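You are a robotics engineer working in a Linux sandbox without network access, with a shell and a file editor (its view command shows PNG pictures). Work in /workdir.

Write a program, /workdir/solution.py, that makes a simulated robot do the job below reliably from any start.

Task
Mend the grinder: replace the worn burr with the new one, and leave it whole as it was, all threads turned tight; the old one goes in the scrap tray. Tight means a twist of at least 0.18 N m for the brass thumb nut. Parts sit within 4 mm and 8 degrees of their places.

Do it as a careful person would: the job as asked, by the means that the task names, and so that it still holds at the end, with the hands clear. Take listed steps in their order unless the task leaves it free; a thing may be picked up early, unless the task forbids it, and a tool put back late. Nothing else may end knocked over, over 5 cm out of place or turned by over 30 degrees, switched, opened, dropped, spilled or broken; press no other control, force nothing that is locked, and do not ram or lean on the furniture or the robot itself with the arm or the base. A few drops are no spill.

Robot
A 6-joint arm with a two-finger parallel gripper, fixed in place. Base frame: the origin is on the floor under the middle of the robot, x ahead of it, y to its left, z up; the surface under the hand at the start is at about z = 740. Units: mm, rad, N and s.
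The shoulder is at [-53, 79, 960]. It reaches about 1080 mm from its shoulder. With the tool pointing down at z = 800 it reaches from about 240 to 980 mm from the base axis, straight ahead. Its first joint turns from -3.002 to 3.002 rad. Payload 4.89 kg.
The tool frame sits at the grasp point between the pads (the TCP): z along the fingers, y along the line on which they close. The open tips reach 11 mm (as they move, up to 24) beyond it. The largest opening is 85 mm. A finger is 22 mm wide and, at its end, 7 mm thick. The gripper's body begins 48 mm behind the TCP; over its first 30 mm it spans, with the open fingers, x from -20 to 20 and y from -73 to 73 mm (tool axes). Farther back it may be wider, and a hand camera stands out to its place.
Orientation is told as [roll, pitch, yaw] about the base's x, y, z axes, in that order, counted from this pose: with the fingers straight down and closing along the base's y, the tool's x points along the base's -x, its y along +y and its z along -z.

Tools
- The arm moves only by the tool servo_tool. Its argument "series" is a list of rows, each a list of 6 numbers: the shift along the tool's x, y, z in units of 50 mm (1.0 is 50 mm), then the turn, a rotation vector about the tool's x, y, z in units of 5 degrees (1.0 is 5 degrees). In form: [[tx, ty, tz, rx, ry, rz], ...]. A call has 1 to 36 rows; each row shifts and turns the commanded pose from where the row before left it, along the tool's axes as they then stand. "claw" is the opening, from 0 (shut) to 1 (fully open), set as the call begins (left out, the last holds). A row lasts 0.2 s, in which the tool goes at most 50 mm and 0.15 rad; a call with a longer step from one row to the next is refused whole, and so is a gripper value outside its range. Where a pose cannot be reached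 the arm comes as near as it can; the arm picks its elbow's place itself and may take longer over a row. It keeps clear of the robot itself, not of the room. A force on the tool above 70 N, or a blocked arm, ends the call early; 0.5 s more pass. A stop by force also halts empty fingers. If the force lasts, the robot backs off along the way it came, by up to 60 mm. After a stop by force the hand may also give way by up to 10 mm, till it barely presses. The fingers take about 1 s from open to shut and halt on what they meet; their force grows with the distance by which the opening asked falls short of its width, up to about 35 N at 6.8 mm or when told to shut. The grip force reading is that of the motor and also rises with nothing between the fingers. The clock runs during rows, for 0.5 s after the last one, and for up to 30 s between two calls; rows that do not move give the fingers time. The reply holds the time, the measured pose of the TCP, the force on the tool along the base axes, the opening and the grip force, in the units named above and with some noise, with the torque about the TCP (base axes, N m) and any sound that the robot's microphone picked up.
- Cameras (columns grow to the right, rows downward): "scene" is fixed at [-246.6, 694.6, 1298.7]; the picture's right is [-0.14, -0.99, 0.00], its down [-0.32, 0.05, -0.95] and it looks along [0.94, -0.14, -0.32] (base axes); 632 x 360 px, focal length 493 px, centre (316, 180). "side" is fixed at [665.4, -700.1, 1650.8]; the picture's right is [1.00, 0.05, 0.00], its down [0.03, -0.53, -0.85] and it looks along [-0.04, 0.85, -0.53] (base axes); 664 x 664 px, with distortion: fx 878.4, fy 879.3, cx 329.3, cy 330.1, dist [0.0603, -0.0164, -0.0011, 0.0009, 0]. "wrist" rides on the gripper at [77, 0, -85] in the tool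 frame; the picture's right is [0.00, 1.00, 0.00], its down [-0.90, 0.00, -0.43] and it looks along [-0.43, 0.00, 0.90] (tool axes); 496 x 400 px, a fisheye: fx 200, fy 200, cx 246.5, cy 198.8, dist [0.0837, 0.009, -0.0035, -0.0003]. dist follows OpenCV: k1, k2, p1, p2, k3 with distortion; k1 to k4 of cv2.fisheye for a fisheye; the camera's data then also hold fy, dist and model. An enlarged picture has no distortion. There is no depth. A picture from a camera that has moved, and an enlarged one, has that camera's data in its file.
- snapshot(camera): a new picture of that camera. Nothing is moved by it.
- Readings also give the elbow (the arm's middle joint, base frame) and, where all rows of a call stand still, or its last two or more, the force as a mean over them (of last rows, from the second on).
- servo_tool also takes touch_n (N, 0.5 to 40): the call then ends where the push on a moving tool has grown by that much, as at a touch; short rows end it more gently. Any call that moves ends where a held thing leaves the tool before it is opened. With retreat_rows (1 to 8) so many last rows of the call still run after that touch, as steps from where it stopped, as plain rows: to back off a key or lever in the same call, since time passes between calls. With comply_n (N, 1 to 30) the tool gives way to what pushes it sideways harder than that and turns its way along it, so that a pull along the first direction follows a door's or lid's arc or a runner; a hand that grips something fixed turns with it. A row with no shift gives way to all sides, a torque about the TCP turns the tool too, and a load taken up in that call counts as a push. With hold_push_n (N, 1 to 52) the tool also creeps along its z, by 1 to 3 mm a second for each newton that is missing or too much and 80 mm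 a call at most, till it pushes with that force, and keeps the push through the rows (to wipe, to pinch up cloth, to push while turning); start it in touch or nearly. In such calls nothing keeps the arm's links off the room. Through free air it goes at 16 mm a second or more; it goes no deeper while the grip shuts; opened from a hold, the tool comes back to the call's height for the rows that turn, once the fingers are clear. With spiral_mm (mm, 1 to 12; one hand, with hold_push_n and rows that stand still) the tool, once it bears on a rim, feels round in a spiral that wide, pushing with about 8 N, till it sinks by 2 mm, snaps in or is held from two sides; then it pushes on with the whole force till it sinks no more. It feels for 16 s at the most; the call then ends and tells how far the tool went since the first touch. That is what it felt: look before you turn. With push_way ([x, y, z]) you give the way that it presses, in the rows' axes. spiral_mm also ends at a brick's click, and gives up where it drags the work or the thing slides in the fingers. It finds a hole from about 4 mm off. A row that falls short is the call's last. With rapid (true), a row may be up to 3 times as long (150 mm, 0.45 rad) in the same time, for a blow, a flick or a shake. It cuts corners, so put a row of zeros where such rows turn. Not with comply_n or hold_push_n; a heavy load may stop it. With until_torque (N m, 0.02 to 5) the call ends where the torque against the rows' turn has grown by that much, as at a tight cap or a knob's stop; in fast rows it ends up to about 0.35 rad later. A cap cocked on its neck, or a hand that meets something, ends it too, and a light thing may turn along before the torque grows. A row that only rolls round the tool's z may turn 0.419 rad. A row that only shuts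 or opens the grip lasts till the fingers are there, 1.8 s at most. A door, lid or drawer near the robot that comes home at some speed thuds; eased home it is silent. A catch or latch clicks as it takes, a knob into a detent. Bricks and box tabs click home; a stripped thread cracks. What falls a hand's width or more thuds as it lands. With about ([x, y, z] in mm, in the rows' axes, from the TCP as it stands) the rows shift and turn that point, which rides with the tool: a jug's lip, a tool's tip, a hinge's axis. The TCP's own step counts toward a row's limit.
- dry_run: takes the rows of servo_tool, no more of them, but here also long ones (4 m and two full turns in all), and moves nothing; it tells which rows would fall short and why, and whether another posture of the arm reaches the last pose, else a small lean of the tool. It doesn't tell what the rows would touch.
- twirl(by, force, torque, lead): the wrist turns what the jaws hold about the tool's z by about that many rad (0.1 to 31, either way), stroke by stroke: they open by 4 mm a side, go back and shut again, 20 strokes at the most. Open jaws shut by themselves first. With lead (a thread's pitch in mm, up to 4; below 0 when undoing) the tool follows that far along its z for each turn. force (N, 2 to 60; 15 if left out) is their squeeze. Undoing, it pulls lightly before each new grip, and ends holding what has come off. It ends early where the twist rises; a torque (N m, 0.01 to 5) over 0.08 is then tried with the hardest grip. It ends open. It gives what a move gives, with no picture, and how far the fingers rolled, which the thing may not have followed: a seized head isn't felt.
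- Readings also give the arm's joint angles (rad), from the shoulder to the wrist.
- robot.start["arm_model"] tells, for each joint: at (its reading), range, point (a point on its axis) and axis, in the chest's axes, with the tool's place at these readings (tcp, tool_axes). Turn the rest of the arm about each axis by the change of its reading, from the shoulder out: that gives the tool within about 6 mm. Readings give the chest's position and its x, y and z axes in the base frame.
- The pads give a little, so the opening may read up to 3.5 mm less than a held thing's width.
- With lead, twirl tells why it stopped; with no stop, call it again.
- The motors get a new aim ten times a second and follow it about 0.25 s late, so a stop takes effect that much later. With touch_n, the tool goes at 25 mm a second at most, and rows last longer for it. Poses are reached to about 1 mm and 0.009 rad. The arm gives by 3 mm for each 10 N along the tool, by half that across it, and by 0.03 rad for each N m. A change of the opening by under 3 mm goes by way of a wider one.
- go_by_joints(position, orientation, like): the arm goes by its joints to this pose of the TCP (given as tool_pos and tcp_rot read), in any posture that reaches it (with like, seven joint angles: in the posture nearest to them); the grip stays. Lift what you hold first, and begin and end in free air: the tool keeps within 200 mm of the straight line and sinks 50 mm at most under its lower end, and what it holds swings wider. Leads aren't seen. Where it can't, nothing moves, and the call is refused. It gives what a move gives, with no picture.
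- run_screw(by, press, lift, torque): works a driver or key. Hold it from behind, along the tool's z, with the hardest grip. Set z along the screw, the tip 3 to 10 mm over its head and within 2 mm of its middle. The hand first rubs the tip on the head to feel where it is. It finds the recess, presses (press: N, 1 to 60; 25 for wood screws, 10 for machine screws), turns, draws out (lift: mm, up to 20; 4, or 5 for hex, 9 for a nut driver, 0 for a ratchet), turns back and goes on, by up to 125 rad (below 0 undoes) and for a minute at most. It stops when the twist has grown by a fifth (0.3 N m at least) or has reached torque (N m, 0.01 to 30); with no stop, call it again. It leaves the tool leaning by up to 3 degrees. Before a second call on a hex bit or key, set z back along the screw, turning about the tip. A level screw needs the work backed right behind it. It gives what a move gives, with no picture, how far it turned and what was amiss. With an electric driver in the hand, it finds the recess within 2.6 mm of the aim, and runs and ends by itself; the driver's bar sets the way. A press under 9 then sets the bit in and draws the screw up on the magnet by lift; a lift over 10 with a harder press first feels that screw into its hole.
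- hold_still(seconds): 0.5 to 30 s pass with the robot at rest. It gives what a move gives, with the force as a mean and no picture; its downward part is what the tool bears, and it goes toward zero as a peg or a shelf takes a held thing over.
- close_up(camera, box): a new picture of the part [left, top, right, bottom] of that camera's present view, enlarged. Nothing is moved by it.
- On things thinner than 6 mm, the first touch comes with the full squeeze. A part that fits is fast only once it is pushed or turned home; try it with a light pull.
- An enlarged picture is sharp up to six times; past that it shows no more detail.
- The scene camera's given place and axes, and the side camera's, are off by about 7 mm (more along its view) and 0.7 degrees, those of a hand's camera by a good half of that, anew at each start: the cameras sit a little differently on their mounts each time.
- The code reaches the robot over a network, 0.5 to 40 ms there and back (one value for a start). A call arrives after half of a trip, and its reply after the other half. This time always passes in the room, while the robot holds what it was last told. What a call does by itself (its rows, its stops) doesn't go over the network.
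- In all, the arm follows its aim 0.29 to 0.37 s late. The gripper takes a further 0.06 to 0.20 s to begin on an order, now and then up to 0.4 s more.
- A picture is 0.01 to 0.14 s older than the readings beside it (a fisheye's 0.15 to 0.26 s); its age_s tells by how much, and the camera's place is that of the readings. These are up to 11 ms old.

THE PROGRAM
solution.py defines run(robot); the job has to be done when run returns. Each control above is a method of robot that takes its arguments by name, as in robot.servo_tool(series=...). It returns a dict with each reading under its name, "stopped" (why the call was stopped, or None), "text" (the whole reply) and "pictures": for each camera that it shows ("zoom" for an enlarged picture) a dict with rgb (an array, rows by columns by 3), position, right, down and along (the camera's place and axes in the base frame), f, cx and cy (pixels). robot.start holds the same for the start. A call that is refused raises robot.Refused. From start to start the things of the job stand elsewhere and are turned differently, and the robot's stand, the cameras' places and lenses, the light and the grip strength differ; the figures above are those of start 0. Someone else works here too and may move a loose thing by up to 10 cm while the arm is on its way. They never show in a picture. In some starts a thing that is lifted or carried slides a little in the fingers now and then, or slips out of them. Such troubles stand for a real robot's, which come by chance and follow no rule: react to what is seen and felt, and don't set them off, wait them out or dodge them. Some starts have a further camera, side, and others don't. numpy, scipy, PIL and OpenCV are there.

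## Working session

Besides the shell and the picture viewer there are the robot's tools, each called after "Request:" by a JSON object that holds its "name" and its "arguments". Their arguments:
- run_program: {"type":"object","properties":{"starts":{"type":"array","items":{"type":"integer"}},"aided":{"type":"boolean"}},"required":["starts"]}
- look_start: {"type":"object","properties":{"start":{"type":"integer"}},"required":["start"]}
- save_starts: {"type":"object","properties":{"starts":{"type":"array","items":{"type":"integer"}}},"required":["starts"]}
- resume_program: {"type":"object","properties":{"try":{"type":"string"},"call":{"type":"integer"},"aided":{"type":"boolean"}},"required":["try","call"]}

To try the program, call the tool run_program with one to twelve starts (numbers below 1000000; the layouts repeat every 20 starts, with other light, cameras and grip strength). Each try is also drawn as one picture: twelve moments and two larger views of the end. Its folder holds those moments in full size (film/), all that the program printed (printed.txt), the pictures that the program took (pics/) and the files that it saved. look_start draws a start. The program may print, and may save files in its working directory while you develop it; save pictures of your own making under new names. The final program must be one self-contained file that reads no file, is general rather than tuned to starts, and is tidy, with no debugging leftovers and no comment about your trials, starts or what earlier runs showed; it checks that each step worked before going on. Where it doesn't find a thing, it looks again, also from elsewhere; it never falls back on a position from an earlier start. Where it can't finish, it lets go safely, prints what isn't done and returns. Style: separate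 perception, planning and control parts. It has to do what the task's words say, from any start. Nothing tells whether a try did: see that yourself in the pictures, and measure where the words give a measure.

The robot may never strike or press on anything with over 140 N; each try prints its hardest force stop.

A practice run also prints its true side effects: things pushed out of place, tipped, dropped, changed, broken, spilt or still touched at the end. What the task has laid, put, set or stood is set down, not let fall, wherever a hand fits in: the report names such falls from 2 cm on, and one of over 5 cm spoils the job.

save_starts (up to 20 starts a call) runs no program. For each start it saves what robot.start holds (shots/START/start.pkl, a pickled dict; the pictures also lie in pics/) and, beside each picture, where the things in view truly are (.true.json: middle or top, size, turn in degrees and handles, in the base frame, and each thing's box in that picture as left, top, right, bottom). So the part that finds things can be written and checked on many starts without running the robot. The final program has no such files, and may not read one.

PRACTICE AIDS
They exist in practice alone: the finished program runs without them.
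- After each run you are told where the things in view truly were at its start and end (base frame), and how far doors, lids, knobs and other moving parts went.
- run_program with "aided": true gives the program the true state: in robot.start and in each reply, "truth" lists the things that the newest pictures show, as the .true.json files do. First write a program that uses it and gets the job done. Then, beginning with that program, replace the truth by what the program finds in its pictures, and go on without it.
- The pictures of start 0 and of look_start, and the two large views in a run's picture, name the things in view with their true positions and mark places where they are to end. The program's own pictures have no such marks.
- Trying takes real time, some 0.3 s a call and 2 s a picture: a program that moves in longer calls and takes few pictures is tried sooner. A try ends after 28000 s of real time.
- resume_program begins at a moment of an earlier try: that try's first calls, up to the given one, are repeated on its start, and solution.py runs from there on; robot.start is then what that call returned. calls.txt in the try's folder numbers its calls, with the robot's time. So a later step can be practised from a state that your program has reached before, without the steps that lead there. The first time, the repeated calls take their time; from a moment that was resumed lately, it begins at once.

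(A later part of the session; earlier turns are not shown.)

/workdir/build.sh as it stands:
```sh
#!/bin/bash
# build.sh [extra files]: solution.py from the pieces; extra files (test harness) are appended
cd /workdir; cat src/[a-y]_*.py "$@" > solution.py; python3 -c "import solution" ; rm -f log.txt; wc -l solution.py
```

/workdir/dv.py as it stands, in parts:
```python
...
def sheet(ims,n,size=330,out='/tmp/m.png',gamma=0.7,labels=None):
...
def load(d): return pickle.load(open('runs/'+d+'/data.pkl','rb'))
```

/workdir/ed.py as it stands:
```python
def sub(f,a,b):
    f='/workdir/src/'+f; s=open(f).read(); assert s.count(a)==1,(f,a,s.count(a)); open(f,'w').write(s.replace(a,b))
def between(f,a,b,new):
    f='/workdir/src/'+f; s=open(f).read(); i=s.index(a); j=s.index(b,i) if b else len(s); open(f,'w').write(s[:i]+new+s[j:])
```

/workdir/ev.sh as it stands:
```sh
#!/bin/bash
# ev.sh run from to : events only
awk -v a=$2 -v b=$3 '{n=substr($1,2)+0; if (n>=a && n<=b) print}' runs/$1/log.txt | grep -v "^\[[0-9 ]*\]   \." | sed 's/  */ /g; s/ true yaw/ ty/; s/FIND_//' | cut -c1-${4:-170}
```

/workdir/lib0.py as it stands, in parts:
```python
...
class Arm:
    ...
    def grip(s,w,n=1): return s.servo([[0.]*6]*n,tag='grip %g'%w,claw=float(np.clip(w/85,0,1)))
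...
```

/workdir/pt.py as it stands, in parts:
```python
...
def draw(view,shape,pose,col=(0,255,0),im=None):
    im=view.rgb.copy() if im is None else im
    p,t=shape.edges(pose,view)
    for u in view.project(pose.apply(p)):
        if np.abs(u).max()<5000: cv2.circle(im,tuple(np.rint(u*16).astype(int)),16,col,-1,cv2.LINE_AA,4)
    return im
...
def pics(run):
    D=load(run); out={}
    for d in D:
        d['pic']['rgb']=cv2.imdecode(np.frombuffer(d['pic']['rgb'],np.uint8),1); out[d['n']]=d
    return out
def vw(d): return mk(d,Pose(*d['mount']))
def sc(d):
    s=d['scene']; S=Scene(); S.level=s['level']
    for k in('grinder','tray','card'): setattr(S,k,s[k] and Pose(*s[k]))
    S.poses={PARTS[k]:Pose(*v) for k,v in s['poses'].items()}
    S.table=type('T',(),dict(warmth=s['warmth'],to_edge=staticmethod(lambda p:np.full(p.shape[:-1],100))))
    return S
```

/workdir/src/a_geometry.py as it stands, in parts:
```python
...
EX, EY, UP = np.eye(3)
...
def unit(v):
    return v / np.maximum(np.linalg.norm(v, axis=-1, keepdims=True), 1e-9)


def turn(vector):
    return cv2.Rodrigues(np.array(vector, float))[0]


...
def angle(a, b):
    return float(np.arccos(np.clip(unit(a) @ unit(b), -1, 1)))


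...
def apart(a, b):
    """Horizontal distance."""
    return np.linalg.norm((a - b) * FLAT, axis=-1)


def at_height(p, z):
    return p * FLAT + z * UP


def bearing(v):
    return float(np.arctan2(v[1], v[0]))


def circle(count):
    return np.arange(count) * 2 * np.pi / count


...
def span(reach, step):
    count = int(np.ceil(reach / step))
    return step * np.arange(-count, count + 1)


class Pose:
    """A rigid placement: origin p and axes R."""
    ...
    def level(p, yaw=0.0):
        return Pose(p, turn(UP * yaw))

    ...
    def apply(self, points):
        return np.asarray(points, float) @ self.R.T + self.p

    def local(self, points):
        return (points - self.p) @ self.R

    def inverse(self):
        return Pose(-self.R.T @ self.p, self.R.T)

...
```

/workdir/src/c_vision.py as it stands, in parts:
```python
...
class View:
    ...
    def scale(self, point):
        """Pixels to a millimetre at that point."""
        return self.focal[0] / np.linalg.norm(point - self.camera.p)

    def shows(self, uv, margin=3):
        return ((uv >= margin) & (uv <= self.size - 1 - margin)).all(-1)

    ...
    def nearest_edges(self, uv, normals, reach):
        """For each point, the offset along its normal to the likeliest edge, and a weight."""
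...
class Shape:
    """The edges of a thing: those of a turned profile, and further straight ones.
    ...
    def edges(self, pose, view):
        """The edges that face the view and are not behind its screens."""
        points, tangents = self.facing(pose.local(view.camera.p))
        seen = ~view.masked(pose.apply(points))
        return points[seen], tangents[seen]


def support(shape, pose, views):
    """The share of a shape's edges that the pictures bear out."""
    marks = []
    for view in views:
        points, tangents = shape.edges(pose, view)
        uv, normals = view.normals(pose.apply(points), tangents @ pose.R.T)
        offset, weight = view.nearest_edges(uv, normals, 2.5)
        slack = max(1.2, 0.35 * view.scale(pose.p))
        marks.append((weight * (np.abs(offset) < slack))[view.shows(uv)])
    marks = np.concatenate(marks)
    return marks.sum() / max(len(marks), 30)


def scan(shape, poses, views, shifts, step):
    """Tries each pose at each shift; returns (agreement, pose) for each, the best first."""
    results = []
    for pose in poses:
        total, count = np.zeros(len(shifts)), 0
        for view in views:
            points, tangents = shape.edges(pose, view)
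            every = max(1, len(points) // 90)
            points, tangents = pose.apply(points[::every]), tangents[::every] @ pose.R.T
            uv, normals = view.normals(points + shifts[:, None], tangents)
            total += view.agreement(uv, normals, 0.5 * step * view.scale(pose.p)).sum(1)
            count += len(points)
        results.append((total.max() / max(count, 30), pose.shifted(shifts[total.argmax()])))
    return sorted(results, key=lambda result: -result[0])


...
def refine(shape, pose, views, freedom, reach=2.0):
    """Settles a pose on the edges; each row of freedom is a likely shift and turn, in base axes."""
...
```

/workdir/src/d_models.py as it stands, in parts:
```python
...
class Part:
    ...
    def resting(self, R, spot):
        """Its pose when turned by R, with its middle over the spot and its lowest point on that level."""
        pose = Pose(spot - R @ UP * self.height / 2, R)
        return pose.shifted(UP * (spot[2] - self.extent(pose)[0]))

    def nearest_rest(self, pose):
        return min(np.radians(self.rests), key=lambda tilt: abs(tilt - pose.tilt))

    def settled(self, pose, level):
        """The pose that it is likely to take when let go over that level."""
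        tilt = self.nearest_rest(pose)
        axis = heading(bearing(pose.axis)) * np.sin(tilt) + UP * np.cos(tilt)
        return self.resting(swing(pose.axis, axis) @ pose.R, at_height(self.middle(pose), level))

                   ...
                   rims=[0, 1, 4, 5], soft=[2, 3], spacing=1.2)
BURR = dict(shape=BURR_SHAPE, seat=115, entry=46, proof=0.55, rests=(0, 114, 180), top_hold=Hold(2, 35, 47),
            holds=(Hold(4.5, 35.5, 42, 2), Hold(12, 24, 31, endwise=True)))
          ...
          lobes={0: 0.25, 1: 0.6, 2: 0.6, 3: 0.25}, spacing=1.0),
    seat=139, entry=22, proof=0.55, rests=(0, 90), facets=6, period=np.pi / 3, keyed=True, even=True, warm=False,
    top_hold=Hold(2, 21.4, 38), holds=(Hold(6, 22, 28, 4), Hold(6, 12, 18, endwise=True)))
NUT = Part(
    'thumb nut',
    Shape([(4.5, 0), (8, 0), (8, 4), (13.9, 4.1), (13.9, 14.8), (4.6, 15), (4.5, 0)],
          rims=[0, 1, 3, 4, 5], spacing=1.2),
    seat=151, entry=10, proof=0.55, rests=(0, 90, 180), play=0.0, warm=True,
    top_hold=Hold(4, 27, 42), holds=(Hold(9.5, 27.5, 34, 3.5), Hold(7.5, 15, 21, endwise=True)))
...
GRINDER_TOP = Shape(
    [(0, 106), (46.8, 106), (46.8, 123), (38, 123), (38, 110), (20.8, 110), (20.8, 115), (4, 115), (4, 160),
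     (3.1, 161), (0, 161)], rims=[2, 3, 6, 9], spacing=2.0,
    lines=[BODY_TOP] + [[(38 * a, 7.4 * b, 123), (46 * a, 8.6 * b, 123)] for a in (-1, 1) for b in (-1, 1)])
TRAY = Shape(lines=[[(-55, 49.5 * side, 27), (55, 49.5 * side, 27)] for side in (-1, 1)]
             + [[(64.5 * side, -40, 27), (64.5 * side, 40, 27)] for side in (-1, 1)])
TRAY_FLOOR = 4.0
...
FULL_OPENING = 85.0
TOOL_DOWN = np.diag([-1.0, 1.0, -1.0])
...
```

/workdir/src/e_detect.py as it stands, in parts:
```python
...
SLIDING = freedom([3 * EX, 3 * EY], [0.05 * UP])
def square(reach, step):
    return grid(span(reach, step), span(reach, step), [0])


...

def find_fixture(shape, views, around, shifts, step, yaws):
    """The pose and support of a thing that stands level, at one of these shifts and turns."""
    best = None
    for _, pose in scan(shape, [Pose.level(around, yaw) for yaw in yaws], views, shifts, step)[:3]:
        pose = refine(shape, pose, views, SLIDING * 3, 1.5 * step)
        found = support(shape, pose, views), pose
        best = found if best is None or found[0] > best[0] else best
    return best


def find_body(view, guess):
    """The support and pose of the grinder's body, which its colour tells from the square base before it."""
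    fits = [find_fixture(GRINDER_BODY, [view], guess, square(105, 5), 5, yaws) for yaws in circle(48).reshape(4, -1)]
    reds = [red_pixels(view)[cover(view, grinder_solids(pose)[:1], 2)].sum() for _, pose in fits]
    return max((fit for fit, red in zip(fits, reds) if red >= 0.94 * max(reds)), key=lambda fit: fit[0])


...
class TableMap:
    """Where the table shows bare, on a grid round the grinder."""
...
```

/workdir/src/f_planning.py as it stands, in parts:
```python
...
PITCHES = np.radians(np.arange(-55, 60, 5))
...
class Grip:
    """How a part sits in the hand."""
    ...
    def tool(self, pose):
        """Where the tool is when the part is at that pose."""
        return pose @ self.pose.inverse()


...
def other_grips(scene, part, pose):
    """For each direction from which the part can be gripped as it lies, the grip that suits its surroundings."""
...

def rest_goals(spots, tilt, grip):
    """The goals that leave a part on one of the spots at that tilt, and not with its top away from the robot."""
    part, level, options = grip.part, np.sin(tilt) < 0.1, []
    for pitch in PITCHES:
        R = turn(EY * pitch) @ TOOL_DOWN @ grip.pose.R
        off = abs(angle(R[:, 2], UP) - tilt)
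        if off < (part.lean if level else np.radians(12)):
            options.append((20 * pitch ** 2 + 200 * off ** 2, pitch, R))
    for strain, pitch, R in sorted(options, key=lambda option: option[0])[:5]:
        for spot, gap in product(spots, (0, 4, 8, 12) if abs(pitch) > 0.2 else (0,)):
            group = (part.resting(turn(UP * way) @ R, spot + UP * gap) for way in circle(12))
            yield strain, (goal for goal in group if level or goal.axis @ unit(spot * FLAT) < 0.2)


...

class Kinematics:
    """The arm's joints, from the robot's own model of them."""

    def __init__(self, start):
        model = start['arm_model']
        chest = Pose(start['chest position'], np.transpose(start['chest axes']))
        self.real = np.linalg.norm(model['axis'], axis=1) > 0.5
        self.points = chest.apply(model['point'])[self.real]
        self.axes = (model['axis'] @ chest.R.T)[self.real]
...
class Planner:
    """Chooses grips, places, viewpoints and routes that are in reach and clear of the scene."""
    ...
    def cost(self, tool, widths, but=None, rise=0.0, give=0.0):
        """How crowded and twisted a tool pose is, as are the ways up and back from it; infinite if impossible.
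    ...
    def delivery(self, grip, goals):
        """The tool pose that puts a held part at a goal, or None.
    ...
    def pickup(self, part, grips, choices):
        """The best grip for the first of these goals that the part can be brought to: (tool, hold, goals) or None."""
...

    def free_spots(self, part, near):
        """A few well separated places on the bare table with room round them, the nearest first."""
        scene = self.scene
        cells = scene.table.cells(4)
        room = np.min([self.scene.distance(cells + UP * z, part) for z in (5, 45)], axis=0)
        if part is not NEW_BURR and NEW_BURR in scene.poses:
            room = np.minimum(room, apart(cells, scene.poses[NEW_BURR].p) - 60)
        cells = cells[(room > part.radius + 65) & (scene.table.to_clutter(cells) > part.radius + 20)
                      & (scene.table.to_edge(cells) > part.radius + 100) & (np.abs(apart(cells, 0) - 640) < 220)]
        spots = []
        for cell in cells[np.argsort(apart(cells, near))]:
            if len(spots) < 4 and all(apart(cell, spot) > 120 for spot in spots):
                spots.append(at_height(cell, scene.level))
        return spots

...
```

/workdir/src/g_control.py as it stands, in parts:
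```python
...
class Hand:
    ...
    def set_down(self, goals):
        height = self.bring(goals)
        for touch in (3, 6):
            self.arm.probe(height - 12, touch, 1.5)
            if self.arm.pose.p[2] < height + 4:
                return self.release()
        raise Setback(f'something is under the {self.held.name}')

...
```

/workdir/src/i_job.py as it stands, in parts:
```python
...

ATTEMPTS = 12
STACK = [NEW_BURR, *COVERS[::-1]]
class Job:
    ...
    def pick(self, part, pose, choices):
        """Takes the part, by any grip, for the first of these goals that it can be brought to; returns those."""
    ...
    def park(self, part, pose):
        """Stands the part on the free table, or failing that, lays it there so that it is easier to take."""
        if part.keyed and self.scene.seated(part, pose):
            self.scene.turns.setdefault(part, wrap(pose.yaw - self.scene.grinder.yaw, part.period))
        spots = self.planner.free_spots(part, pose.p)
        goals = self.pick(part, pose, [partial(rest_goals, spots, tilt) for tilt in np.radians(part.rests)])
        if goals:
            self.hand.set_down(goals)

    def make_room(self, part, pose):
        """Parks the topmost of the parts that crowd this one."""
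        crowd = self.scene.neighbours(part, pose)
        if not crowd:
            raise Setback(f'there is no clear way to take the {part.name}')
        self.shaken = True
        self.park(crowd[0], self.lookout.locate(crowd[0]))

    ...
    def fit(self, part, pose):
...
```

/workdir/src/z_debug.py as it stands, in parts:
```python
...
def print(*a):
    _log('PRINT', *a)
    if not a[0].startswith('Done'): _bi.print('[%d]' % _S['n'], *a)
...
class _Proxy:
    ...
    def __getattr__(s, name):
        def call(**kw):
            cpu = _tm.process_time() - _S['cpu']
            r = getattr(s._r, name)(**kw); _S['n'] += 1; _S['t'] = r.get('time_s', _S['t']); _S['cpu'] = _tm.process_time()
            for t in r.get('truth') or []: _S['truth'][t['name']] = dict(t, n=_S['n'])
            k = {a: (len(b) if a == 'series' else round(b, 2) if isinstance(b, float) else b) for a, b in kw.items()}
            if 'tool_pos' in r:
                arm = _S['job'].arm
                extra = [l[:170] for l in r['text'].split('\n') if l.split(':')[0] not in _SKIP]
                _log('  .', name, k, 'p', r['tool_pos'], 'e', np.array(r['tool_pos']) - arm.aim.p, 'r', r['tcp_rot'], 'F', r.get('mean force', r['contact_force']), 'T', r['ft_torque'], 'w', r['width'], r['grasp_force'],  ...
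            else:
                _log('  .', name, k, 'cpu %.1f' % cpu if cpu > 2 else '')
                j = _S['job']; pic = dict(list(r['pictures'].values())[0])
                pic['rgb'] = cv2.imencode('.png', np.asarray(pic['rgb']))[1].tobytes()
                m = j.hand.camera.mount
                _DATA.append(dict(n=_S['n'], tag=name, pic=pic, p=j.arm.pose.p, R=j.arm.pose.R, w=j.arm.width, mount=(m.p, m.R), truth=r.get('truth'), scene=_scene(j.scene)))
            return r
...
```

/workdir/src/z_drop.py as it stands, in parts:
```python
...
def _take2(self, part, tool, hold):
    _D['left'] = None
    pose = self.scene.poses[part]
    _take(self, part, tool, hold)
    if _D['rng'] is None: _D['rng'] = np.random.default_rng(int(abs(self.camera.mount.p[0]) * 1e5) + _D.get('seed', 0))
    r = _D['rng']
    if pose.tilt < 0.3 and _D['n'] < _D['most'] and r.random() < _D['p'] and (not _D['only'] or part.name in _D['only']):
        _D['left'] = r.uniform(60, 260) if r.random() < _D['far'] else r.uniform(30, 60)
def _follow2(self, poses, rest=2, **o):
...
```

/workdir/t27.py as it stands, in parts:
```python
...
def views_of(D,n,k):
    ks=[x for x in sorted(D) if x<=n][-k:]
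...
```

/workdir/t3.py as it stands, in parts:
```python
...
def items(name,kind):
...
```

```bash
cd /workdir && ./ev.sh 027_start124 285 520 165 | grep -v "top None\|BRING"; echo; ./ev.sh 027_start121 128 240 165 | grep -v "top None\|BRING"
```

```text
[288 884] DROP thumb nut foot 172 over table, in grinder frame [ 19.85 2.37 172.16]
[289 886] PRINT Trying again: dropped by the harness.
[299 909] ANYHOW thumb nut v4 at [ 0. 0. 144.] reach 62 q 0.74 G[ 30. 4. 125.] [672.61 404.07 870.48] yaw -158.0 tilt 127.9 ERR [ 0.37 -0.31 0.88] ty 61.0 tilt 129 (
[308 949] ANYHOW thumb nut v4 at [ 30. 4. 125.] reach 9 q 0.86 G[ 30. 4. 125.] [672.49 403.89 870.78] yaw 151.9 tilt 129.5 ERR [ 0.12 -0.44 1.01] ty 61.0 tilt 129 (@
[308 949] PICKUP thumb nut any None
[312 979] PART auger v2 q 0.83 [653.27 420.29 881.38] yaw -47.2 tilt 1.8 ERR [ 0.23 -0.52 2.37] ty -47.0 tilt 0 (@312)
[312 979] MOVE_GRINDER [653.27 420.29 741.03] yaw -44.2 tilt 0.0
[312 979] PICKUP auger top ('[653.27 420.29 906.07] yaw -167.2 tilt 180.0', 21.4, 'choice', 0)
[319 999] IN_HAND auger q 0.91 slid [-0.41 -0.03 0.4 ] tipped 0.0 spin 1.1 ERR [0.43 1.05 1.06] ty 31.0 tilt 0 (@319)
[327 1013] PART thumb nut v2 q 0.84 [672.76 403.98 870.78] yaw 130.4 tilt 129.5 ERR [ 0.37 -0.42 1.01] ty 61.0 tilt 129 (@327)
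[327 1013] PICKUP thumb nut any None
[331 1030] PART new burr v2 q 0.76 [654.12 421.42 856.03] yaw 0.6 tilt 0.0 ERR [0.12 0.42 1.03] ty -170.0 tilt 0 (@331)
[331 1030] MOVE_GRINDER [654.12 421.42 741.03] yaw -44.2 tilt 0.0
[331 1030] PICKUP new burr top ('[654.12 421.42 881.01] yaw 165.6 tilt 180.0', 35, 'choice', 0)
[337 1047] DROP new burr foot 163 over table, in grinder frame [ -0.14 0.12 163.19]
[338 1048] PRINT Trying again: dropped by the harness.
[344 1058] PART thumb nut v2 q 0.92 [672.84 404.14 870.78] yaw 131.4 tilt 129.5 ERR [ 0.47 -0.23 1.01] ty 61.0 tilt 129 (@344)
[344 1058] PICKUP thumb nut any None
[352 1088] ANYHOW new burr v4 at [ 0. 0. 148.] reach 62 q 0.77 G[ 0. 0. 128.] [654.33 421.36 856.54] yaw 0.0 tilt 0.2 ERR [0.33 0.31 1.54] ty -169.0 tilt 0 (@352)
[361 1128] ANYHOW new burr v4 at [ 0. 0. 128.] reach 10 q 0.80 G[ 0. 0. 128.] [654.32 421.34 856.6 ] yaw 0.0 tilt 0.0 ERR [0.33 0.33 1.6 ] ty -169.0 tilt 0 (@361)
[361 1128] PICKUP new burr top ('[654.32 421.34 881.01] yaw 165.5 tilt 180.0', 35, 'choice', 0)
[366 1156] DROP new burr foot 151 over table, in grinder frame [ 0.14 0.17 150.79]
[367 1158] PRINT Trying again: dropped by the harness.
[373 1168] PART thumb nut v2 q 0.83 [672.91 404.13 870.78] yaw 129.6 tilt 129.5 ERR [ 0.5 -0.38 1.01] ty 61.0 tilt 129 (@373)
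[373 1168] PICKUP thumb nut any None
[381 1198] ANYHOW new burr v4 at [ 0. 0. 148.] reach 62 q 0.81 G[ -0. -0. 127.] [653.79 421.29 856.16] yaw -0.1 tilt 0.3 ERR [-0.18 0.24 1.16] ty -166.0 tilt 0 (@381
[390 1238] ANYHOW new burr v4 at [ -0. -0. 127.] reach 10 q 0.80 G[ -0. -0. 128.] [653.81 421.09 856.67] yaw 0.0 tilt 0.1 ERR [-0.21 0.08 1.67] ty -166.0 tilt 0 (@39
[390 1238] PICKUP new burr top ('[653.81 421.09 881.01] yaw 165.7 tilt 180.0', 35, 'choice', 0)
[397 1275] IN_HAND new burr q 0.92 slid [ 0.3 -0.09 -2.12] tipped 0.0 spin 0.0 ERR [-0.1 -0.11 2.14] ty -122.0 tilt 0 (@397)
[405 1290] PART thumb nut v2 q 0.91 [672.75 404.1 870.78] yaw 132.8 tilt 129.5 ERR [ 0.38 -0.22 1.01] ty 61.0 tilt 129 (@405)
[405 1290] PICKUP thumb nut any ('[681.17 407.05 887.77] yaw 172.1 tilt 156.6', 27.5, 'choice', 1)
[412 1322] IN_HAND thumb nut q 0.97 slid [0.74 0.29 0.26] tipped 0.0 spin 0.0 ERR [-0.11 0.15 0.97] ty 31.0 tilt 89 (@412)
[420 1338] PART thumb nut v2 q 0.90 [432.57 308.56 754.93] yaw 31.1 tilt 90.0 ERR [-0.55 0.14 1.93] ty 31.0 tilt 90 (@420)
[424 1349] PART auger v2 q 0.90 [774.01 341.42 741.03] yaw 30.8 tilt 0.0 ERR [0.01 0.42 1.03] ty 31.0 tilt 0 (@424)
[428 1358] PART new burr v2 q 0.72 [434.82 441.29 741.03] yaw 44.8 tilt 0.0 ERR [-0.18 0.29 1.03] ty -122.0 tilt 0 (@428)
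[432 1364] FIXTURE GRINDER_TOP q 0.64 [654.05 420.83 741.03] yaw -44.9 tilt 0.0
[436 1371] PART new burr v2 q 0.78 [434.81 441.28 741.03] yaw 44.8 tilt 0.0 ERR [-0.19 0.28 1.03] ty -122.0 tilt 0 (@436)
[436 1371] PICKUP new burr top ('[434.81 441.28 766.01] yaw -150.2 tilt 180.0', 35, 'choice', 0)
[443 1391] IN_HAND new burr q 0.92 slid [ 1.25 -0.06 -0.98] tipped 0.0 spin 0.0 ERR [0.17 0.02 1.69] ty -121.0 tilt 0 (@443)
[451 1409] PART new burr v2 q 0.86 [654.51 421.26 856.03] yaw 45.4 tilt 0.0 ERR [-0.49 0.26 1.03] ty -121.0 tilt 0 (@451)
[455 1418] PART auger v2 q 0.78 [773.98 341.8 741.03] yaw 30.8 tilt 0.0 ERR [-0.02 0.8 1.03] ty 31.0 tilt 0 (@455)
[455 1418] PICKUP auger top ('[773.98 341.8 767.07] yaw -89.2 tilt 180.0', 21.4, 'choice', 0)
[461 1433] DROP auger foot 56 over table, in grinder frame [141.64 27.16 55.93]
[462 1435] PRINT Trying again: dropped by the harness.
[472 1459] ANYHOW auger v4 at [142. 27. 14.] reach 18 q 0.85 G[135. 25. 6.] [767.81 345.08 741.48] yaw 19.3 tilt 0.4 ERR [-0.21 0.11 1.48] ty 19.0 tilt 0 (@472)
[476 1476] PART new burr v2 q 0.66 [654.35 421.21 856.03] yaw 45.4 tilt 0.0 ERR [-0.65 0.21 1.03] ty -121.0 tilt 0 (@476)
[480 1484] PART auger v2 q 0.91 [768.2 345.01 741.03] yaw 19.3 tilt 0.0 ERR [0.2 0.01 1.03] ty 19.0 tilt 0 (@480)
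[480 1484] PICKUP auger top ('[768.2 345.01 767.07] yaw -100.7 tilt 180.0', 21.4, 'choice', 0)
[487 1508] IN_HAND auger q 0.83 slid [-0.89 -0. 0.22] tipped 0.0 spin -0.2 ERR [0.72 0.41 1.14] ty -46.0 tilt 0 (@487)
[497 1526] PART auger v2 q 0.68 [653.81 420.26 880.03] yaw -46.1 tilt 0.0 ERR [-0.19 0.26 1.03] ty -46.0 tilt 0 (@497)
[497 1526] MOVE_GRINDER [653.81 420.26 741.03] yaw -44.2 tilt 0.0
[501 1534] PART thumb nut v2 q 0.86 [432.7 308.74 754.93] yaw 30.9 tilt 90.0 ERR [-0.45 0.3 1.93] ty 31.0 tilt 90 (@501)
[501 1534] PICKUP thumb nut any ('[442.37 292.57 771.1 ] yaw 120.9 tilt 150.0', 27.5, 'choice', 0)
[508 1564] IN_HAND thumb nut q 0.88 slid [-2.03 0.1 3.01] tipped 0.0 spin 0.0 ERR [ 1.21 -0.28 0.91] ty 112.0 tilt 10 (@508)
[516 1579] PART thumb nut v2 q 0.89 [432.06 300.55 741.03] yaw 39.1 tilt 0.0 ERR [0.06 0.55 1.53] ty 112.0 tilt 0 (@516)
[516 1579] PICKUP thumb nut top ('[432.06 300.55 768.74] yaw -155.9 tilt 180.0', 27, 'choice', 0)

[130 483] DROP thumb nut foot 72 over table, in grinder frame [130.44 25.67 71.96]
[131 485] PRINT Trying again: dropped by the harness.
[134 491] STRANGE_SPOTS [array([702., 362.]), array([812., 780.]), array([442., 296.])]
[142 511] ANYHOW thumb nut v4 at [126. 42. 16.] reach 20 q 0.88 G[125. 42. 13.] [695.84 356.88 752.41] yaw -41.8 tilt 90.1 ERR [-0.17 0.49 -0.61] ty 138.0 tilt 90 (@
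[142 511] PICKUP thumb nut any ('[710.85 365.83 772.87] yaw -123.2 tilt 146.7', 27.5, 'choice', 0)
[149 546] IN_HAND thumb nut q 0.86 slid [-1.42 0.12 2.57] tipped 0.0 spin 0.0 ERR [-2.14 0.53 -0.71] ty -113.0 tilt 10 (@149)
[157 564] PART thumb nut v2 q 0.92 [706.6 338.65 739.33] yaw 77.2 tilt 0.0 ERR [ 0.6 -0.35 -0.17] ty -110.0 tilt 0 (@157)
[157 564] PRINT Done: take off the thumb nut.
[161 571] PART auger v2 q 0.85 [582.9 420.14 879.69] yaw -45.2 tilt 2.1 ERR [-0.06 -0.64 0.69] ty -45.0 tilt 0 (@161)
[161 571] PICKUP auger top ('[582.9 420.14 904.37] yaw -165.2 tilt 180.0', 21.4, 'choice', 0)
[167 586] DROP auger foot 170 over table, in grinder frame [-24.73 9.66 170.43]
[168 588] PRINT Trying again: dropped by the harness.
[178 609] ANYHOW auger v4 at [ 0. 0. 142.] reach 62 q 0.64 G[-28. 4. 120.] [570.07 438.43 859.73] yaw 41.3 tilt 90.1 ERR [ 0.11 -0.06 -1.29] ty 41.0 tilt 90 (@178)
[187 644] ANYHOW auger v4 at [-28. 4. 120.] reach 8 q 0.88 G[-28. 4. 121.] [562.15 447.24 860.17] yaw 41.3 tilt 90.1 ERR [ 0.11 -0.27 -0.83] ty 41.0 tilt 90 (@187)
[187 644] PICKUP auger any None
[191 669] PART worn burr v2 q 0.85 [583.34 420.76 854.33] yaw -44.8 tilt 0.0 ERR [ 0.34 -0.24 -0.67] ty -45.0 tilt 0 (@191)
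[191 669] PICKUP worn burr top ('[583.34 420.76 879.31] yaw 150.2 tilt 180.0', 35, 'choice', 0)
[199 694] IN_HAND worn burr q 0.87 slid [-0.24 0.08 0.33] tipped 0.0 spin 0.0 ERR [-0.34 0.67 -0.31] ty 45.0 tilt 0 (@199)
[207 708] PART auger v2 q 0.85 [562.16 447.32 860.17] yaw 41.1 tilt 90.1 ERR [ 0.1 -0.21 -0.83] ty 41.0 tilt 90 (@207)
[207 708] PICKUP auger any ('[571.75 436.31 880.27] yaw 131.1 tilt 170.1', 22, 'choice', 1)
[215 744] IN_HAND auger q 0.91 slid [0.12 0.03 1.8 ] tipped 0.0 spin -0.0 ERR [-0.61 0.58 -1.4 ] ty -121.0 tilt 90 (@215)
[223 760] PART auger v2 q 0.83 [749.06 417.26 750.33] yaw -120.7 tilt 90.0 ERR [-0.09 -0.67 -0.67] ty -120.0 tilt 90 (@223)
[223 760] PICKUP auger any ('[743.66 426.97 771.18] yaw 154.7 tilt 155.2', 22, 'choice', 0)
[230 789] IN_HAND auger q 0.96 slid [0.19 0.05 0.89] tipped 0.0 spin 0.4 ERR [ 0.27 0.54 -0.86] ty 98.0 tilt 15 (@230)
[238 805] PART auger v2 q 0.75 [744.68 418.25 739.33] yaw 161.5 tilt 0.0 ERR [-0.32 0.25 -0.67] ty 101.0 tilt 0 (@238)
[238 805] PRINT Done: take off the auger.
```

```bash
cd /workdir && for f in runs/0*/log.txt; do awk -v f=$f '/PICKUP|GRASP|TAKE/{p=$4" "$5} /left the tool/{print f, p, $1}' $f; done | sed 's/runs.//; s/.log.txt//' | tr '\n' ';'; python3 - <<'E'
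from ed import *
between('c_vision.py','def support(','def scan(','''def support(shape, pose, views):
    """The share of a shape's edges that the pictures bear out, all directions counting alike."""
    total, count = 0.0, 0
    for view in views:
        points, tangents = shape.edges(pose, view)
        uv, normals = view.normals(pose.apply(points), tangents @ pose.R.T)
        uv, normals = uv[view.shows(uv)], normals[view.shows(uv)]
        if len(uv):
            offset, weight = view.nearest_edges(uv, normals, 2.5)
            marks = weight * (np.abs(offset) < max(1.2, 0.35 * view.scale(pose.p)))
            total += len(uv) * np.average(marks, weights=1 / ((normals @ normals.T) ** 8).sum(1))
            count += len(uv)
    return total / max(count, 30)


''')
E
grep -n "FIXTURE" runs/02[567]*/log.txt | awk '{print $4, $6}' | sort | awk '{a[$1]=a[$1]" "$2} END{for(k in a) print k, substr(a[k],1,200)}'
```

```text
013_start1  mv->[403.;013_start16  mv->[689.;014_start10  mv->[292.;014_start16  mv->[406.;014_start7  mv->[231.57;019_start1 hopper [607.74 [53;019_start1 hopper [609.14 [72;019_start16 ring carrier [70;019_start16 thumb nut [371;021_start5 thumb nut [138;023_start8 worn burr [213;024_start105 thumb nut [146;026_start105 worn burr [169;026_start5 thumb nut [234;026_start5 thumb nut [284;026_start8 thumb nut [139;026_start8 thumb nut [278;027_start120 auger top [342;GRINDER_TOP  0.55 0.57 0.61 0.62 0.64 0.64 0.65 0.65 0.66 0.66 0.66 0.66 0.66 0.67 0.68 0.68 0.68 0.68 0.68 0.68 0.68 0.69 0.69 0.69 0.69 0.69 0.70 0.70 0.70 0.71 0.72 0.72 0.73 0.73
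GRINDER_BODY  0.43 0.46 0.47 0.48 0.50 0.50 0.52 0.52 0.52 0.53 0.53 0.54 0.55 0.56 0.57 0.57 0.58 0.62 0.62 0.63 0.64 0.65 0.65 0.67 0.67 0.75 0.75 0.75 0.76 0.78 0.78 0.78 0.79 0.79 0.81 0.83 0.83 0.84 0.84 0.87
CARD  0.66 0.68 0.81 0.81 0.83 0.84 0.84 0.84 0.85 0.85 0.85 0.86 0.86 0.86 0.86 0.87 0.87
TRAY  0.50 0.51 0.51 0.52 0.55 0.55 0.56 0.58 0.59 0.60 0.60 0.61 0.61 0.61 0.61 0.62 0.63 0.63 0.63 0.63 0.64 0.65 0.65 0.65 0.67 0.67 0.68 0.68 0.68 0.69 0.69 0.69 0.69 0.71 0.72 0.73 0.73 0.75 0.76 0.77
```

```bash
cd /workdir && cat > t28.py <<'E'
from t27 import *
import collections
out=collections.defaultdict(list)
for run in sorted(os.listdir('runs')):
    if not re.match('02[567]',run) or not os.path.exists('runs/%s/data.pkl'%run): continue
    D=pics(run)
    for l in open('runs/%s/log.txt'%run):
        m=re.match(r'\[(\d+) \d+\] FIND_FIXTURE (\S+) q (\S+) \[(.*?)\] yaw (\S+)',l)
        if not m: continue
        n=int(m[1]); k={'GRINDER_BODY':1,'GRINDER_TOP':2,'CARD':3}.get(m[2],3 if D[n]['tag']=='snapshot' else 1)
        pose=Pose.level([float(x) for x in m[4].split()],np.radians(float(m[5])))
        V=views_of(D,n,k); q=support(globals()[m[2]],pose,V)
        out[m[2],k].append((float(m[3]),q))
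        if m[2]=='TRAY' and k==1 and q<0.53: out['im'].append(draw(V[0],TRAY,pose))
for k,v in out.items():
    if k!='im': print(k,' '.join('%.2f>%.2f'%x for x in sorted(v)[:16]),'| min',min(x[1] for x in v))
sheet(out['im'][:8],4,size=375)
E
python3 t28.py
```

```text
('GRINDER_BODY', 1) 0.46>0.46 0.47>0.48 0.48>0.48 0.50>0.50 0.50>0.50 0.52>0.52 0.52>0.52 0.52>0.53 0.53>0.54 0.54>0.55 0.56>0.57 0.58>0.57 0.62>0.62 0.62>0.63 0.63>0.63 0.65>0.64 | min 0.4643319250929232
('TRAY', 3) 0.51>0.52 0.59>0.60 0.61>0.65 0.63>0.65 0.73>0.75 0.76>0.78 0.81>0.82 0.81>0.82 0.82>0.83 0.83>0.84 0.83>0.84 0.88>0.88 0.91>0.91 0.92>0.92 0.92>0.93 | min 0.5185131299259882
('CARD', 3) 0.66>0.65 0.68>0.68 0.81>0.80 0.81>0.82 0.83>0.82 0.84>0.83 0.84>0.83 0.84>0.84 0.85>0.84 0.85>0.85 0.86>0.85 0.86>0.86 0.86>0.86 0.87>0.87 0.87>0.87 | min 0.6546102017351604
('TRAY', 1) 0.50>0.52 0.51>0.51 0.52>0.51 0.55>0.55 0.55>0.56 0.56>0.56 0.58>0.58 0.60>0.59 0.60>0.62 0.61>0.61 0.61>0.62 0.62>0.62 0.63>0.62 0.63>0.63 0.64>0.64 0.65>0.64 | min 0.5072480347004501
('GRINDER_TOP', 2) 0.55>0.54 0.57>0.57 0.61>0.61 0.64>0.64 0.65>0.64 0.65>0.65 0.66>0.64 0.66>0.65 0.66>0.65 0.66>0.66 0.66>0.67 0.67>0.67 0.68>0.67 0.68>0.67 0.68>0.67 0.68>0.67 | min 0.5424412303894738
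```

View /tmp/m.png

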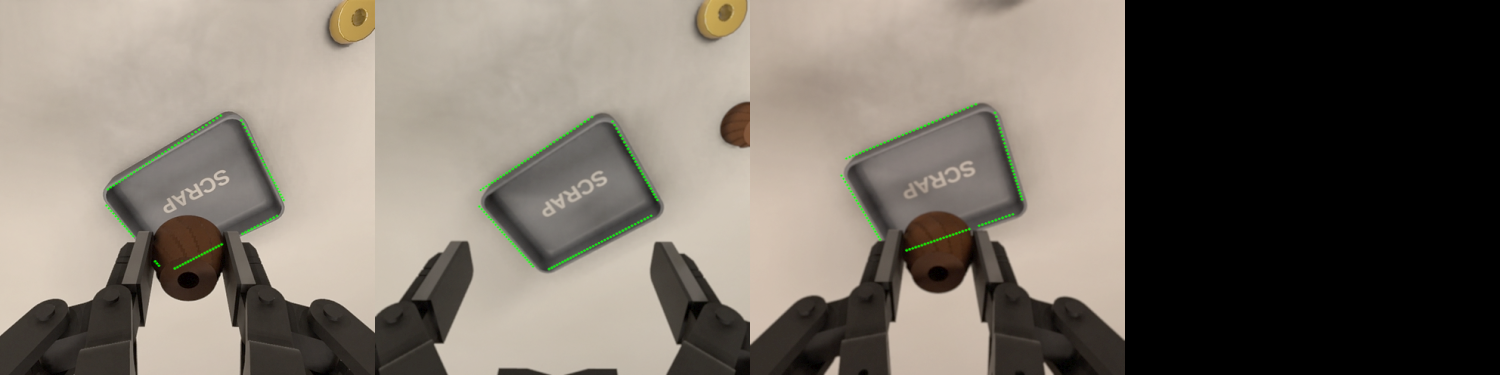

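```bash
cd /workdir && cat > t29.py <<'E'
from t27 import *
C=[]
for run in sorted(os.listdir('runs')):
    if not re.match('02[567]',run) or not os.path.exists('runs/%s/data.pkl'%run): continue
    D=pics(run); c=0
    for l in open('runs/%s/log.txt'%run):
        m=re.match(r'\[(\d+) \d+\] FIND_FIXTURE TRAY q (\S+) \[(.*?)\] yaw (\S+)',l)
        if not m: continue
        n=int(m[1])
        if D[n]['tag']=='snapshot' or c>1: continue
        t=[x for x in D[n]['truth'] if x['name']=='scrap tray']
        if not t: continue
        c+=1
        if len(C)==0: print(t)
        C.append((views_of(D,n,1),Pose.level(at_height(np.array(t[0].get('centre') or t[0]['top']),sc(D[n]).level),np.radians(t[0]['yaw']))))
    del D
C=C[::2]
R=[]
for z in (22,24,26,28,30):
  for a in (64,65,66,67,68):
    for b in (49,50,51,52,53):
        if a-b!=15: continue
        T=Shape(lines=[[(-a+10,b*s,z),(a-10,b*s,z)] for s in(-1,1)]+[[(a*s,-b+10,z),(a*s,b-10,z)] for s in(-1,1)])
        P=[refine(T,p,V,SLIDING*3,3) for V,p in C]
        q=[support(T,p,V) for p,(V,_) in zip(P,C)]
        R.append((np.mean(q),min(q),z,a,b,np.mean([apart(p.p,t.p) for p,(_,t) in zip(P,C)])))
for r in sorted(R)[::-1][:8]: print(np.round(r,2))
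E
python3 t29.py
```

```text
[{'name': 'scrap tray', 'top': [803.0, 286.0, 744.0], 'size': [124.0, 94.0], 'yaw': -45.0}, {'name': 'scrap tray', 'centre': [803.0, 286.0, 754.0], 'size': [130.0, 100.0, 28.0], 'yaw': -45.0, 'tilt': 0, 'foot_top_z': [740.0, 768.0]}]
[ 0.87  0.72 26.   64.   49.    1.67]
[ 0.86  0.73 28.   65.   50.    0.38]
[ 0.84  0.66 24.   64.   49.    1.41]
[ 0.84  0.64 24.   66.   51.    1.87]
[ 0.83  0.78 24.   65.   50.    0.96]
[ 0.81  0.69 22.   67.   52.    1.26]
[ 0.78  0.76 22.   64.   49.    1.38]
[ 0.78  0.61 30.   64.   49.    1.23]
```

```bash
cd /workdir && python3 - <<'E'
from ed import *
sub('d_models.py','''TRAY = Shape(lines=[[(-55, 49.5 * side, 27), (55, 49.5 * side, 27)] for side in (-1, 1)]
             + [[(64.5 * side, -40, 27), (64.5 * side, 40, 27)] for side in (-1, 1)])''','''TRAY = Shape(lines=[[(-55, 50 * side, 28), (55, 50 * side, 28)] for side in (-1, 1)]
             + [[(65 * side, -40, 28), (65 * side, 40, 28)] for side in (-1, 1)])''')
between('e_detect.py','def find_fixture','def find_body','''def find_fixture(shape, views, around, shifts, step, yaws):
    """The support and pose of a thing that stands level, at one of these shifts and turns."""
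    fits = []
    for _, pose in scan(shape, [Pose.level(around, yaw) for yaw in yaws], views, shifts, step)[:3]:
        pose = refine(shape, pose, views, SLIDING * 3, 1.5 * step)
        turned = [Pose.level(pose.p, pose.yaw + more) for more in span(0.04, 0.02)]
        finer = scan(shape, turned, views, square(step, step / 4), step / 4)[0][1]
        fits += [pose, refine(shape, finer, views, SLIDING, step / 3)]
    return max(((support(shape, pose, views), pose) for pose in fits), key=lambda fit: fit[0])


''')
E
cat > t28.py <<'E'
from t27 import *
import collections
out=collections.defaultdict(list)
for run in sorted(os.listdir('runs')):
    if not re.match('02[67]',run) or not os.path.exists('runs/%s/data.pkl'%run): continue
    D=pics(run)
    for l in open('runs/%s/log.txt'%run):
        m=re.match(r'\[(\d+) \d+\] FIND_FIXTURE (\S+) q (\S+) \[(.*?)\] yaw (\S+)',l)
        if not m: continue
        n=int(m[1]); k={'GRINDER_BODY':1,'GRINDER_TOP':2,'CARD':3}.get(m[2],3 if D[n]['tag']=='snapshot' else 1)
        V=views_of(D,n,k); S=sc(D[n]); t0=time.time()
        if m[2]=='TRAY' and k==1:
            q,p=find_fixture(TRAY,V,S.tray.p,square(100,4),4,circle(36)[:18]); t=[x for x in D[n]['truth'] if x['name']=='scrap tray' and 'centre' in x]
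        elif m[2]=='GRINDER_TOP':
            q,p=find_fixture(GRINDER_TOP,V,S.grinder.p,square(12,1.5),1.5,[S.grinder.yaw]); t=[x for x in D[17]['truth'] if x['name']=='grinder lid'] if 17 in D else [x for x in D[15]['truth'] if x['name']=='grinder lid']
        else: continue
        if t: out[m[2]].append('%s>%.2f e%.1f(%.1f)'%(m[3],q,apart(p.p,np.array(t[0]['centre'])),apart(np.array([float(x) for x in m[4].split()]),np.array(t[0]['centre']))))
    del D
print(time.time()-t0)
for k,v in out.items(): print(k,' '.join(sorted(v)))
E
python3 t28.py
```

```text
0.3853914737701416
TRAY 0.51>0.72 e2.3(4.7) 0.52>0.95 e0.3(5.2) 0.55>0.85 e0.5(4.9) 0.55>0.99 e0.1(1.6) 0.56>0.82 e0.3(4.6) 0.58>0.85 e0.3(4.8) 0.60>0.87 e3.2(4.1) 0.60>0.96 e1.2(1.1) 0.61>0.99 e0.4(0.5) 0.62>0.99 e0.4(0.3) 0.63>0.99 e0.2(1.0) 0.63>0.99 e0.5(0.2) 0.64>0.99 e0.5(0.7) 0.65>0.77 e4.5(5.2) 0.65>0.99 e0.1(0.2) 0.67>0.84 e0.3(3.8) 0.67>0.86 e0.3(3.5) 0.68>0.85 e3.0(3.3) 0.68>0.98 e0.8(1.7) 0.68>0.99 e0.5(0.3) 0.69>0.82 e2.8(3.3) 0.69>0.86 e3.3(3.8) 0.71>0.97 e0.9(0.8) 0.73>0.97 e0.5(0.6) 0.75>0.87 e0.2(3.7) 0.78>0.94 e0.4(0.7) 0.82>0.95 e0.9(0.5) 0.99>0.84 e0.3(1.1)
GRINDER_TOP 0.55>0.54 e0.5(0.5) 0.57>0.57 e0.2(0.2) 0.61>0.62 e0.4(0.4) 0.64>0.64 e0.1(0.1) 0.65>0.65 e0.2(0.2) 0.65>0.65 e0.4(0.4) 0.66>0.65 e0.2(0.2) 0.66>0.65 e0.3(0.3) 0.66>0.66 e0.4(0.4) 0.66>0.67 e0.2(0.2) 0.67>0.67 e0.3(0.3) 0.68>0.67 e0.0(0.0) 0.68>0.67 e0.1(0.1) 0.68>0.67 e0.1(0.1) 0.68>0.68 e0.2(0.2) 0.68>0.68 e0.3(0.3) 0.68>0.68 e0.4(0.4) 0.69>0.68 e0.5(0.5) 0.69>0.69 e0.2(0.2) 0.69>0.70 e0.6(0.6) 0.70>0.69 e0.2(0.2) 0.70>0.70 e0.1(0.1) 0.70>0.70 e0.3(0.3) 0.72>0.72 e0.3(0.3) 0.73>0.73 e0.4(0.4) 0.73>0.73 e0.5(0.5)
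```

```bash
cd /workdir && python3 - <<'E'
from ed import *
between('f_planning.py','def rest_goals','class Kinematics','''def rest_goals(places, tilt, grip):
    """The goals that leave a part at that tilt on one of the places (see Planner.places)."""
    part, options = grip.part, []
    for pitch in PITCHES:
        R = turn(EY * pitch) @ TOOL_DOWN @ grip.pose.R
        off = abs(angle(R[:, 2], UP) - tilt)
        if off < (part.lean if np.sin(tilt) < 0.1 else np.radians(12)):
            options.append((20 * pitch ** 2 + 200 * off ** 2, pitch, turn(-UP * bearing(R[:, 2])) @ R))
    for strain, pitch, R in sorted(options, key=lambda option: option[0])[:5]:
        for (spot, ways), gap in product(places, (0, 4, 8, 12) if abs(pitch) > 0.2 else (0,)):
            yield strain, [part.resting(turn(UP * way) @ R, spot + UP * gap) for way in ways]


def tray_goals(scene, tilt, grip):
    """The goals that leave a part in the tray, in its middle or nearer the robot."""
    toward = unit(scene.tray.local(UP * scene.level)) * (34, 22, 0)
    spots = [scene.tray.apply(share * toward + UP * TRAY_FLOOR) for share in (0, 0.6, 1)]
    return rest_goals([(spot, circle(12)) for spot in spots], tilt, grip)


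''')
sub('f_planning.py','''    def free_spots(self, part, near):
        """A few well separated places on the bare table with room round them, the nearest first."""
''','''    def places(self, part, near, tilt):
        """Spots to leave a part on at that tilt, each with the directions in which its top may then point."""
        places = [(spot, [way for way in circle(12) if np.sin(tilt) < 0.1 or self._can_lean(part, spot, way)])
                  for spot in self._free_spots(part, near)]
        return [(spot, ways) for spot, ways in places if ways]

    def _can_lean(self, part, spot, way):
        """Whether the hand can lean over a spot from that direction, as it must to stand up a part that lies there."""
        axes = [turn(UP * way) @ turn(EY * 0.8) @ turn(UP * yaw) @ TOOL_DOWN for yaw in (0, np.pi)]
        return any(np.isfinite(self.cost(Pose(spot + UP * 22 - 15 * R[:, 2], R), (FULL_OPENING,), part, 60)) for R in axes)

    def _free_spots(self, part, near):
        """A few well separated spots on the bare table with room round them, the nearest first."""
''')
sub('f_planning.py','if len(spots) < 4 and','if len(spots) < 6 and')
sub('i_job.py','''        spots = self.planner.free_spots(part, pose.p)
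        goals = self.pick(part, pose, [partial(rest_goals, spots, tilt) for tilt in np.radians(part.rests)])
''','''        goals = self.pick(part, pose, [self.table_goals(part, pose, tilt) for tilt in np.radians(part.rests)])
''')
sub('i_job.py','''    def make_room(self''','''    def table_goals(self, part, pose, tilt):
        return partial(rest_goals, self.planner.places(part, pose.p, tilt), tilt)

    def make_room(self''')
sub('i_job.py','''                    spots = self.planner.free_spots(part, pose.p)
                    return hand.set_down(partial(rest_goals, spots, part.nearest_rest(pose)))
''','''                    return hand.set_down(self.table_goals(part, pose, part.nearest_rest(pose)))
''')
sub('i_job.py','ATTEMPTS = 12','ATTEMPTS = 20')
sub('d_models.py','entry=46, proof=0.55','entry=46, proof=0.5')
sub('d_models.py','entry=22, proof=0.55','entry=22, proof=0.53')
sub('d_models.py','entry=10, proof=0.55','entry=10, proof=0.53')
E
cat > t26.py <<'E'
from pt import *
D=pics('027_start123'); d=D[216]; S=sc(d)
V=[vw(D[k]) for k in D if 17<=k<=23 and D[k]['tag']=='snapshot']; S.table=TableMap(V,S.grinder.p)
st=pickle.load(open('shots/3/start.pkl','rb')); pl=Planner(S,Kinematics(st))
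pose=S.poses[NUT]
for it in range(3):
    t=time.time()
    ch=[partial(rest_goals,pl.places(NUT,pose.p,t_),t_) for t_ in np.radians(NUT.rests)]
    print('places',time.time()-t,[(S.grinder.local(s).round(),len(w)) for s,w in ch[1].args[0]])
    plan=pl.pickup(NUT,other_grips(S,NUT,pose),ch); tool,hold,goals=plan
    g=Grip(NUT,hold,tool.inverse()@pose); d=pl.delivery(g,goals); pose=NUT.settled(d@g.pose,S.level); S.poses[NUT]=pose
    print(ch.index(goals),'pitch',np.degrees(angle(tool.axis,-UP)),np.degrees(angle(d.axis,-UP)),S.grinder.local(pose.p),pose.axis,time.time()-t)
    if ch.index(goals)==0: break
E
python3 t26.py
```

```text
places 0.42470574378967285 [(array([309., -92.,   0.]), 3), (array([ 123., -215.,    0.]), 6), (array([ 264., -218.,    0.]), 7), (array([ 407., -164.,    0.]), 9), (array([ 191., -315.,    0.]), 12)]
1 pitch 0.0 0.0 [307.45 -84.22  13.9 ] [-0.5  -0.87  0.  ] 3.2338223457336426
places 0.42626428604125977 [(array([309., -92.,   0.]), 3), (array([ 407., -164.,    0.]), 9), (array([ 292., -218.,    0.]), 9), (array([ 165., -230.,    0.]), 6), (array([ 390., -291.,    0.]), 12)]
0 pitch 42.27351539113084 45.00000000000118 [309.24 -91.51   0.  ] [-0.  0.  1.] 3.172198534011841
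```

```bash
cd /workdir && sed -i 's/else r.uniform(30, 60)/else r.uniform(22, 50)/' src/z_drop.py && echo "_D.update(far=0.35, p=0.5, most=4, only=['lid','hopper','ring carrier'])" > exp.py && python3 - <<'E'
s=open('/workdir/src/z_debug.py').read()
s=s.replace("pic['rgb'] = cv2.imencode('.png', np.asarray(pic['rgb']))[1].tobytes()","pic['rgb'] = cv2.imencode('.jpg', np.asarray(pic['rgb']), [cv2.IMWRITE_JPEG_QUALITY, 98, cv2.IMWRITE_JPEG_SAMPLING_FACTOR, cv2.IMWRITE_JPEG_SAMPLING_FACTOR_444])[1].tobytes()")
open('/workdir/src/z_debug.py','w').write(s)
E
python3 -c "import cv2; print(cv2.IMWRITE_JPEG_SAMPLING_FACTOR_444)"; ./build.sh src/z_debug.py src/z_drop.py exp.py; rm -rf src_v4; cp -r src src_v4
```

```text
1118481
2026 solution.py
```

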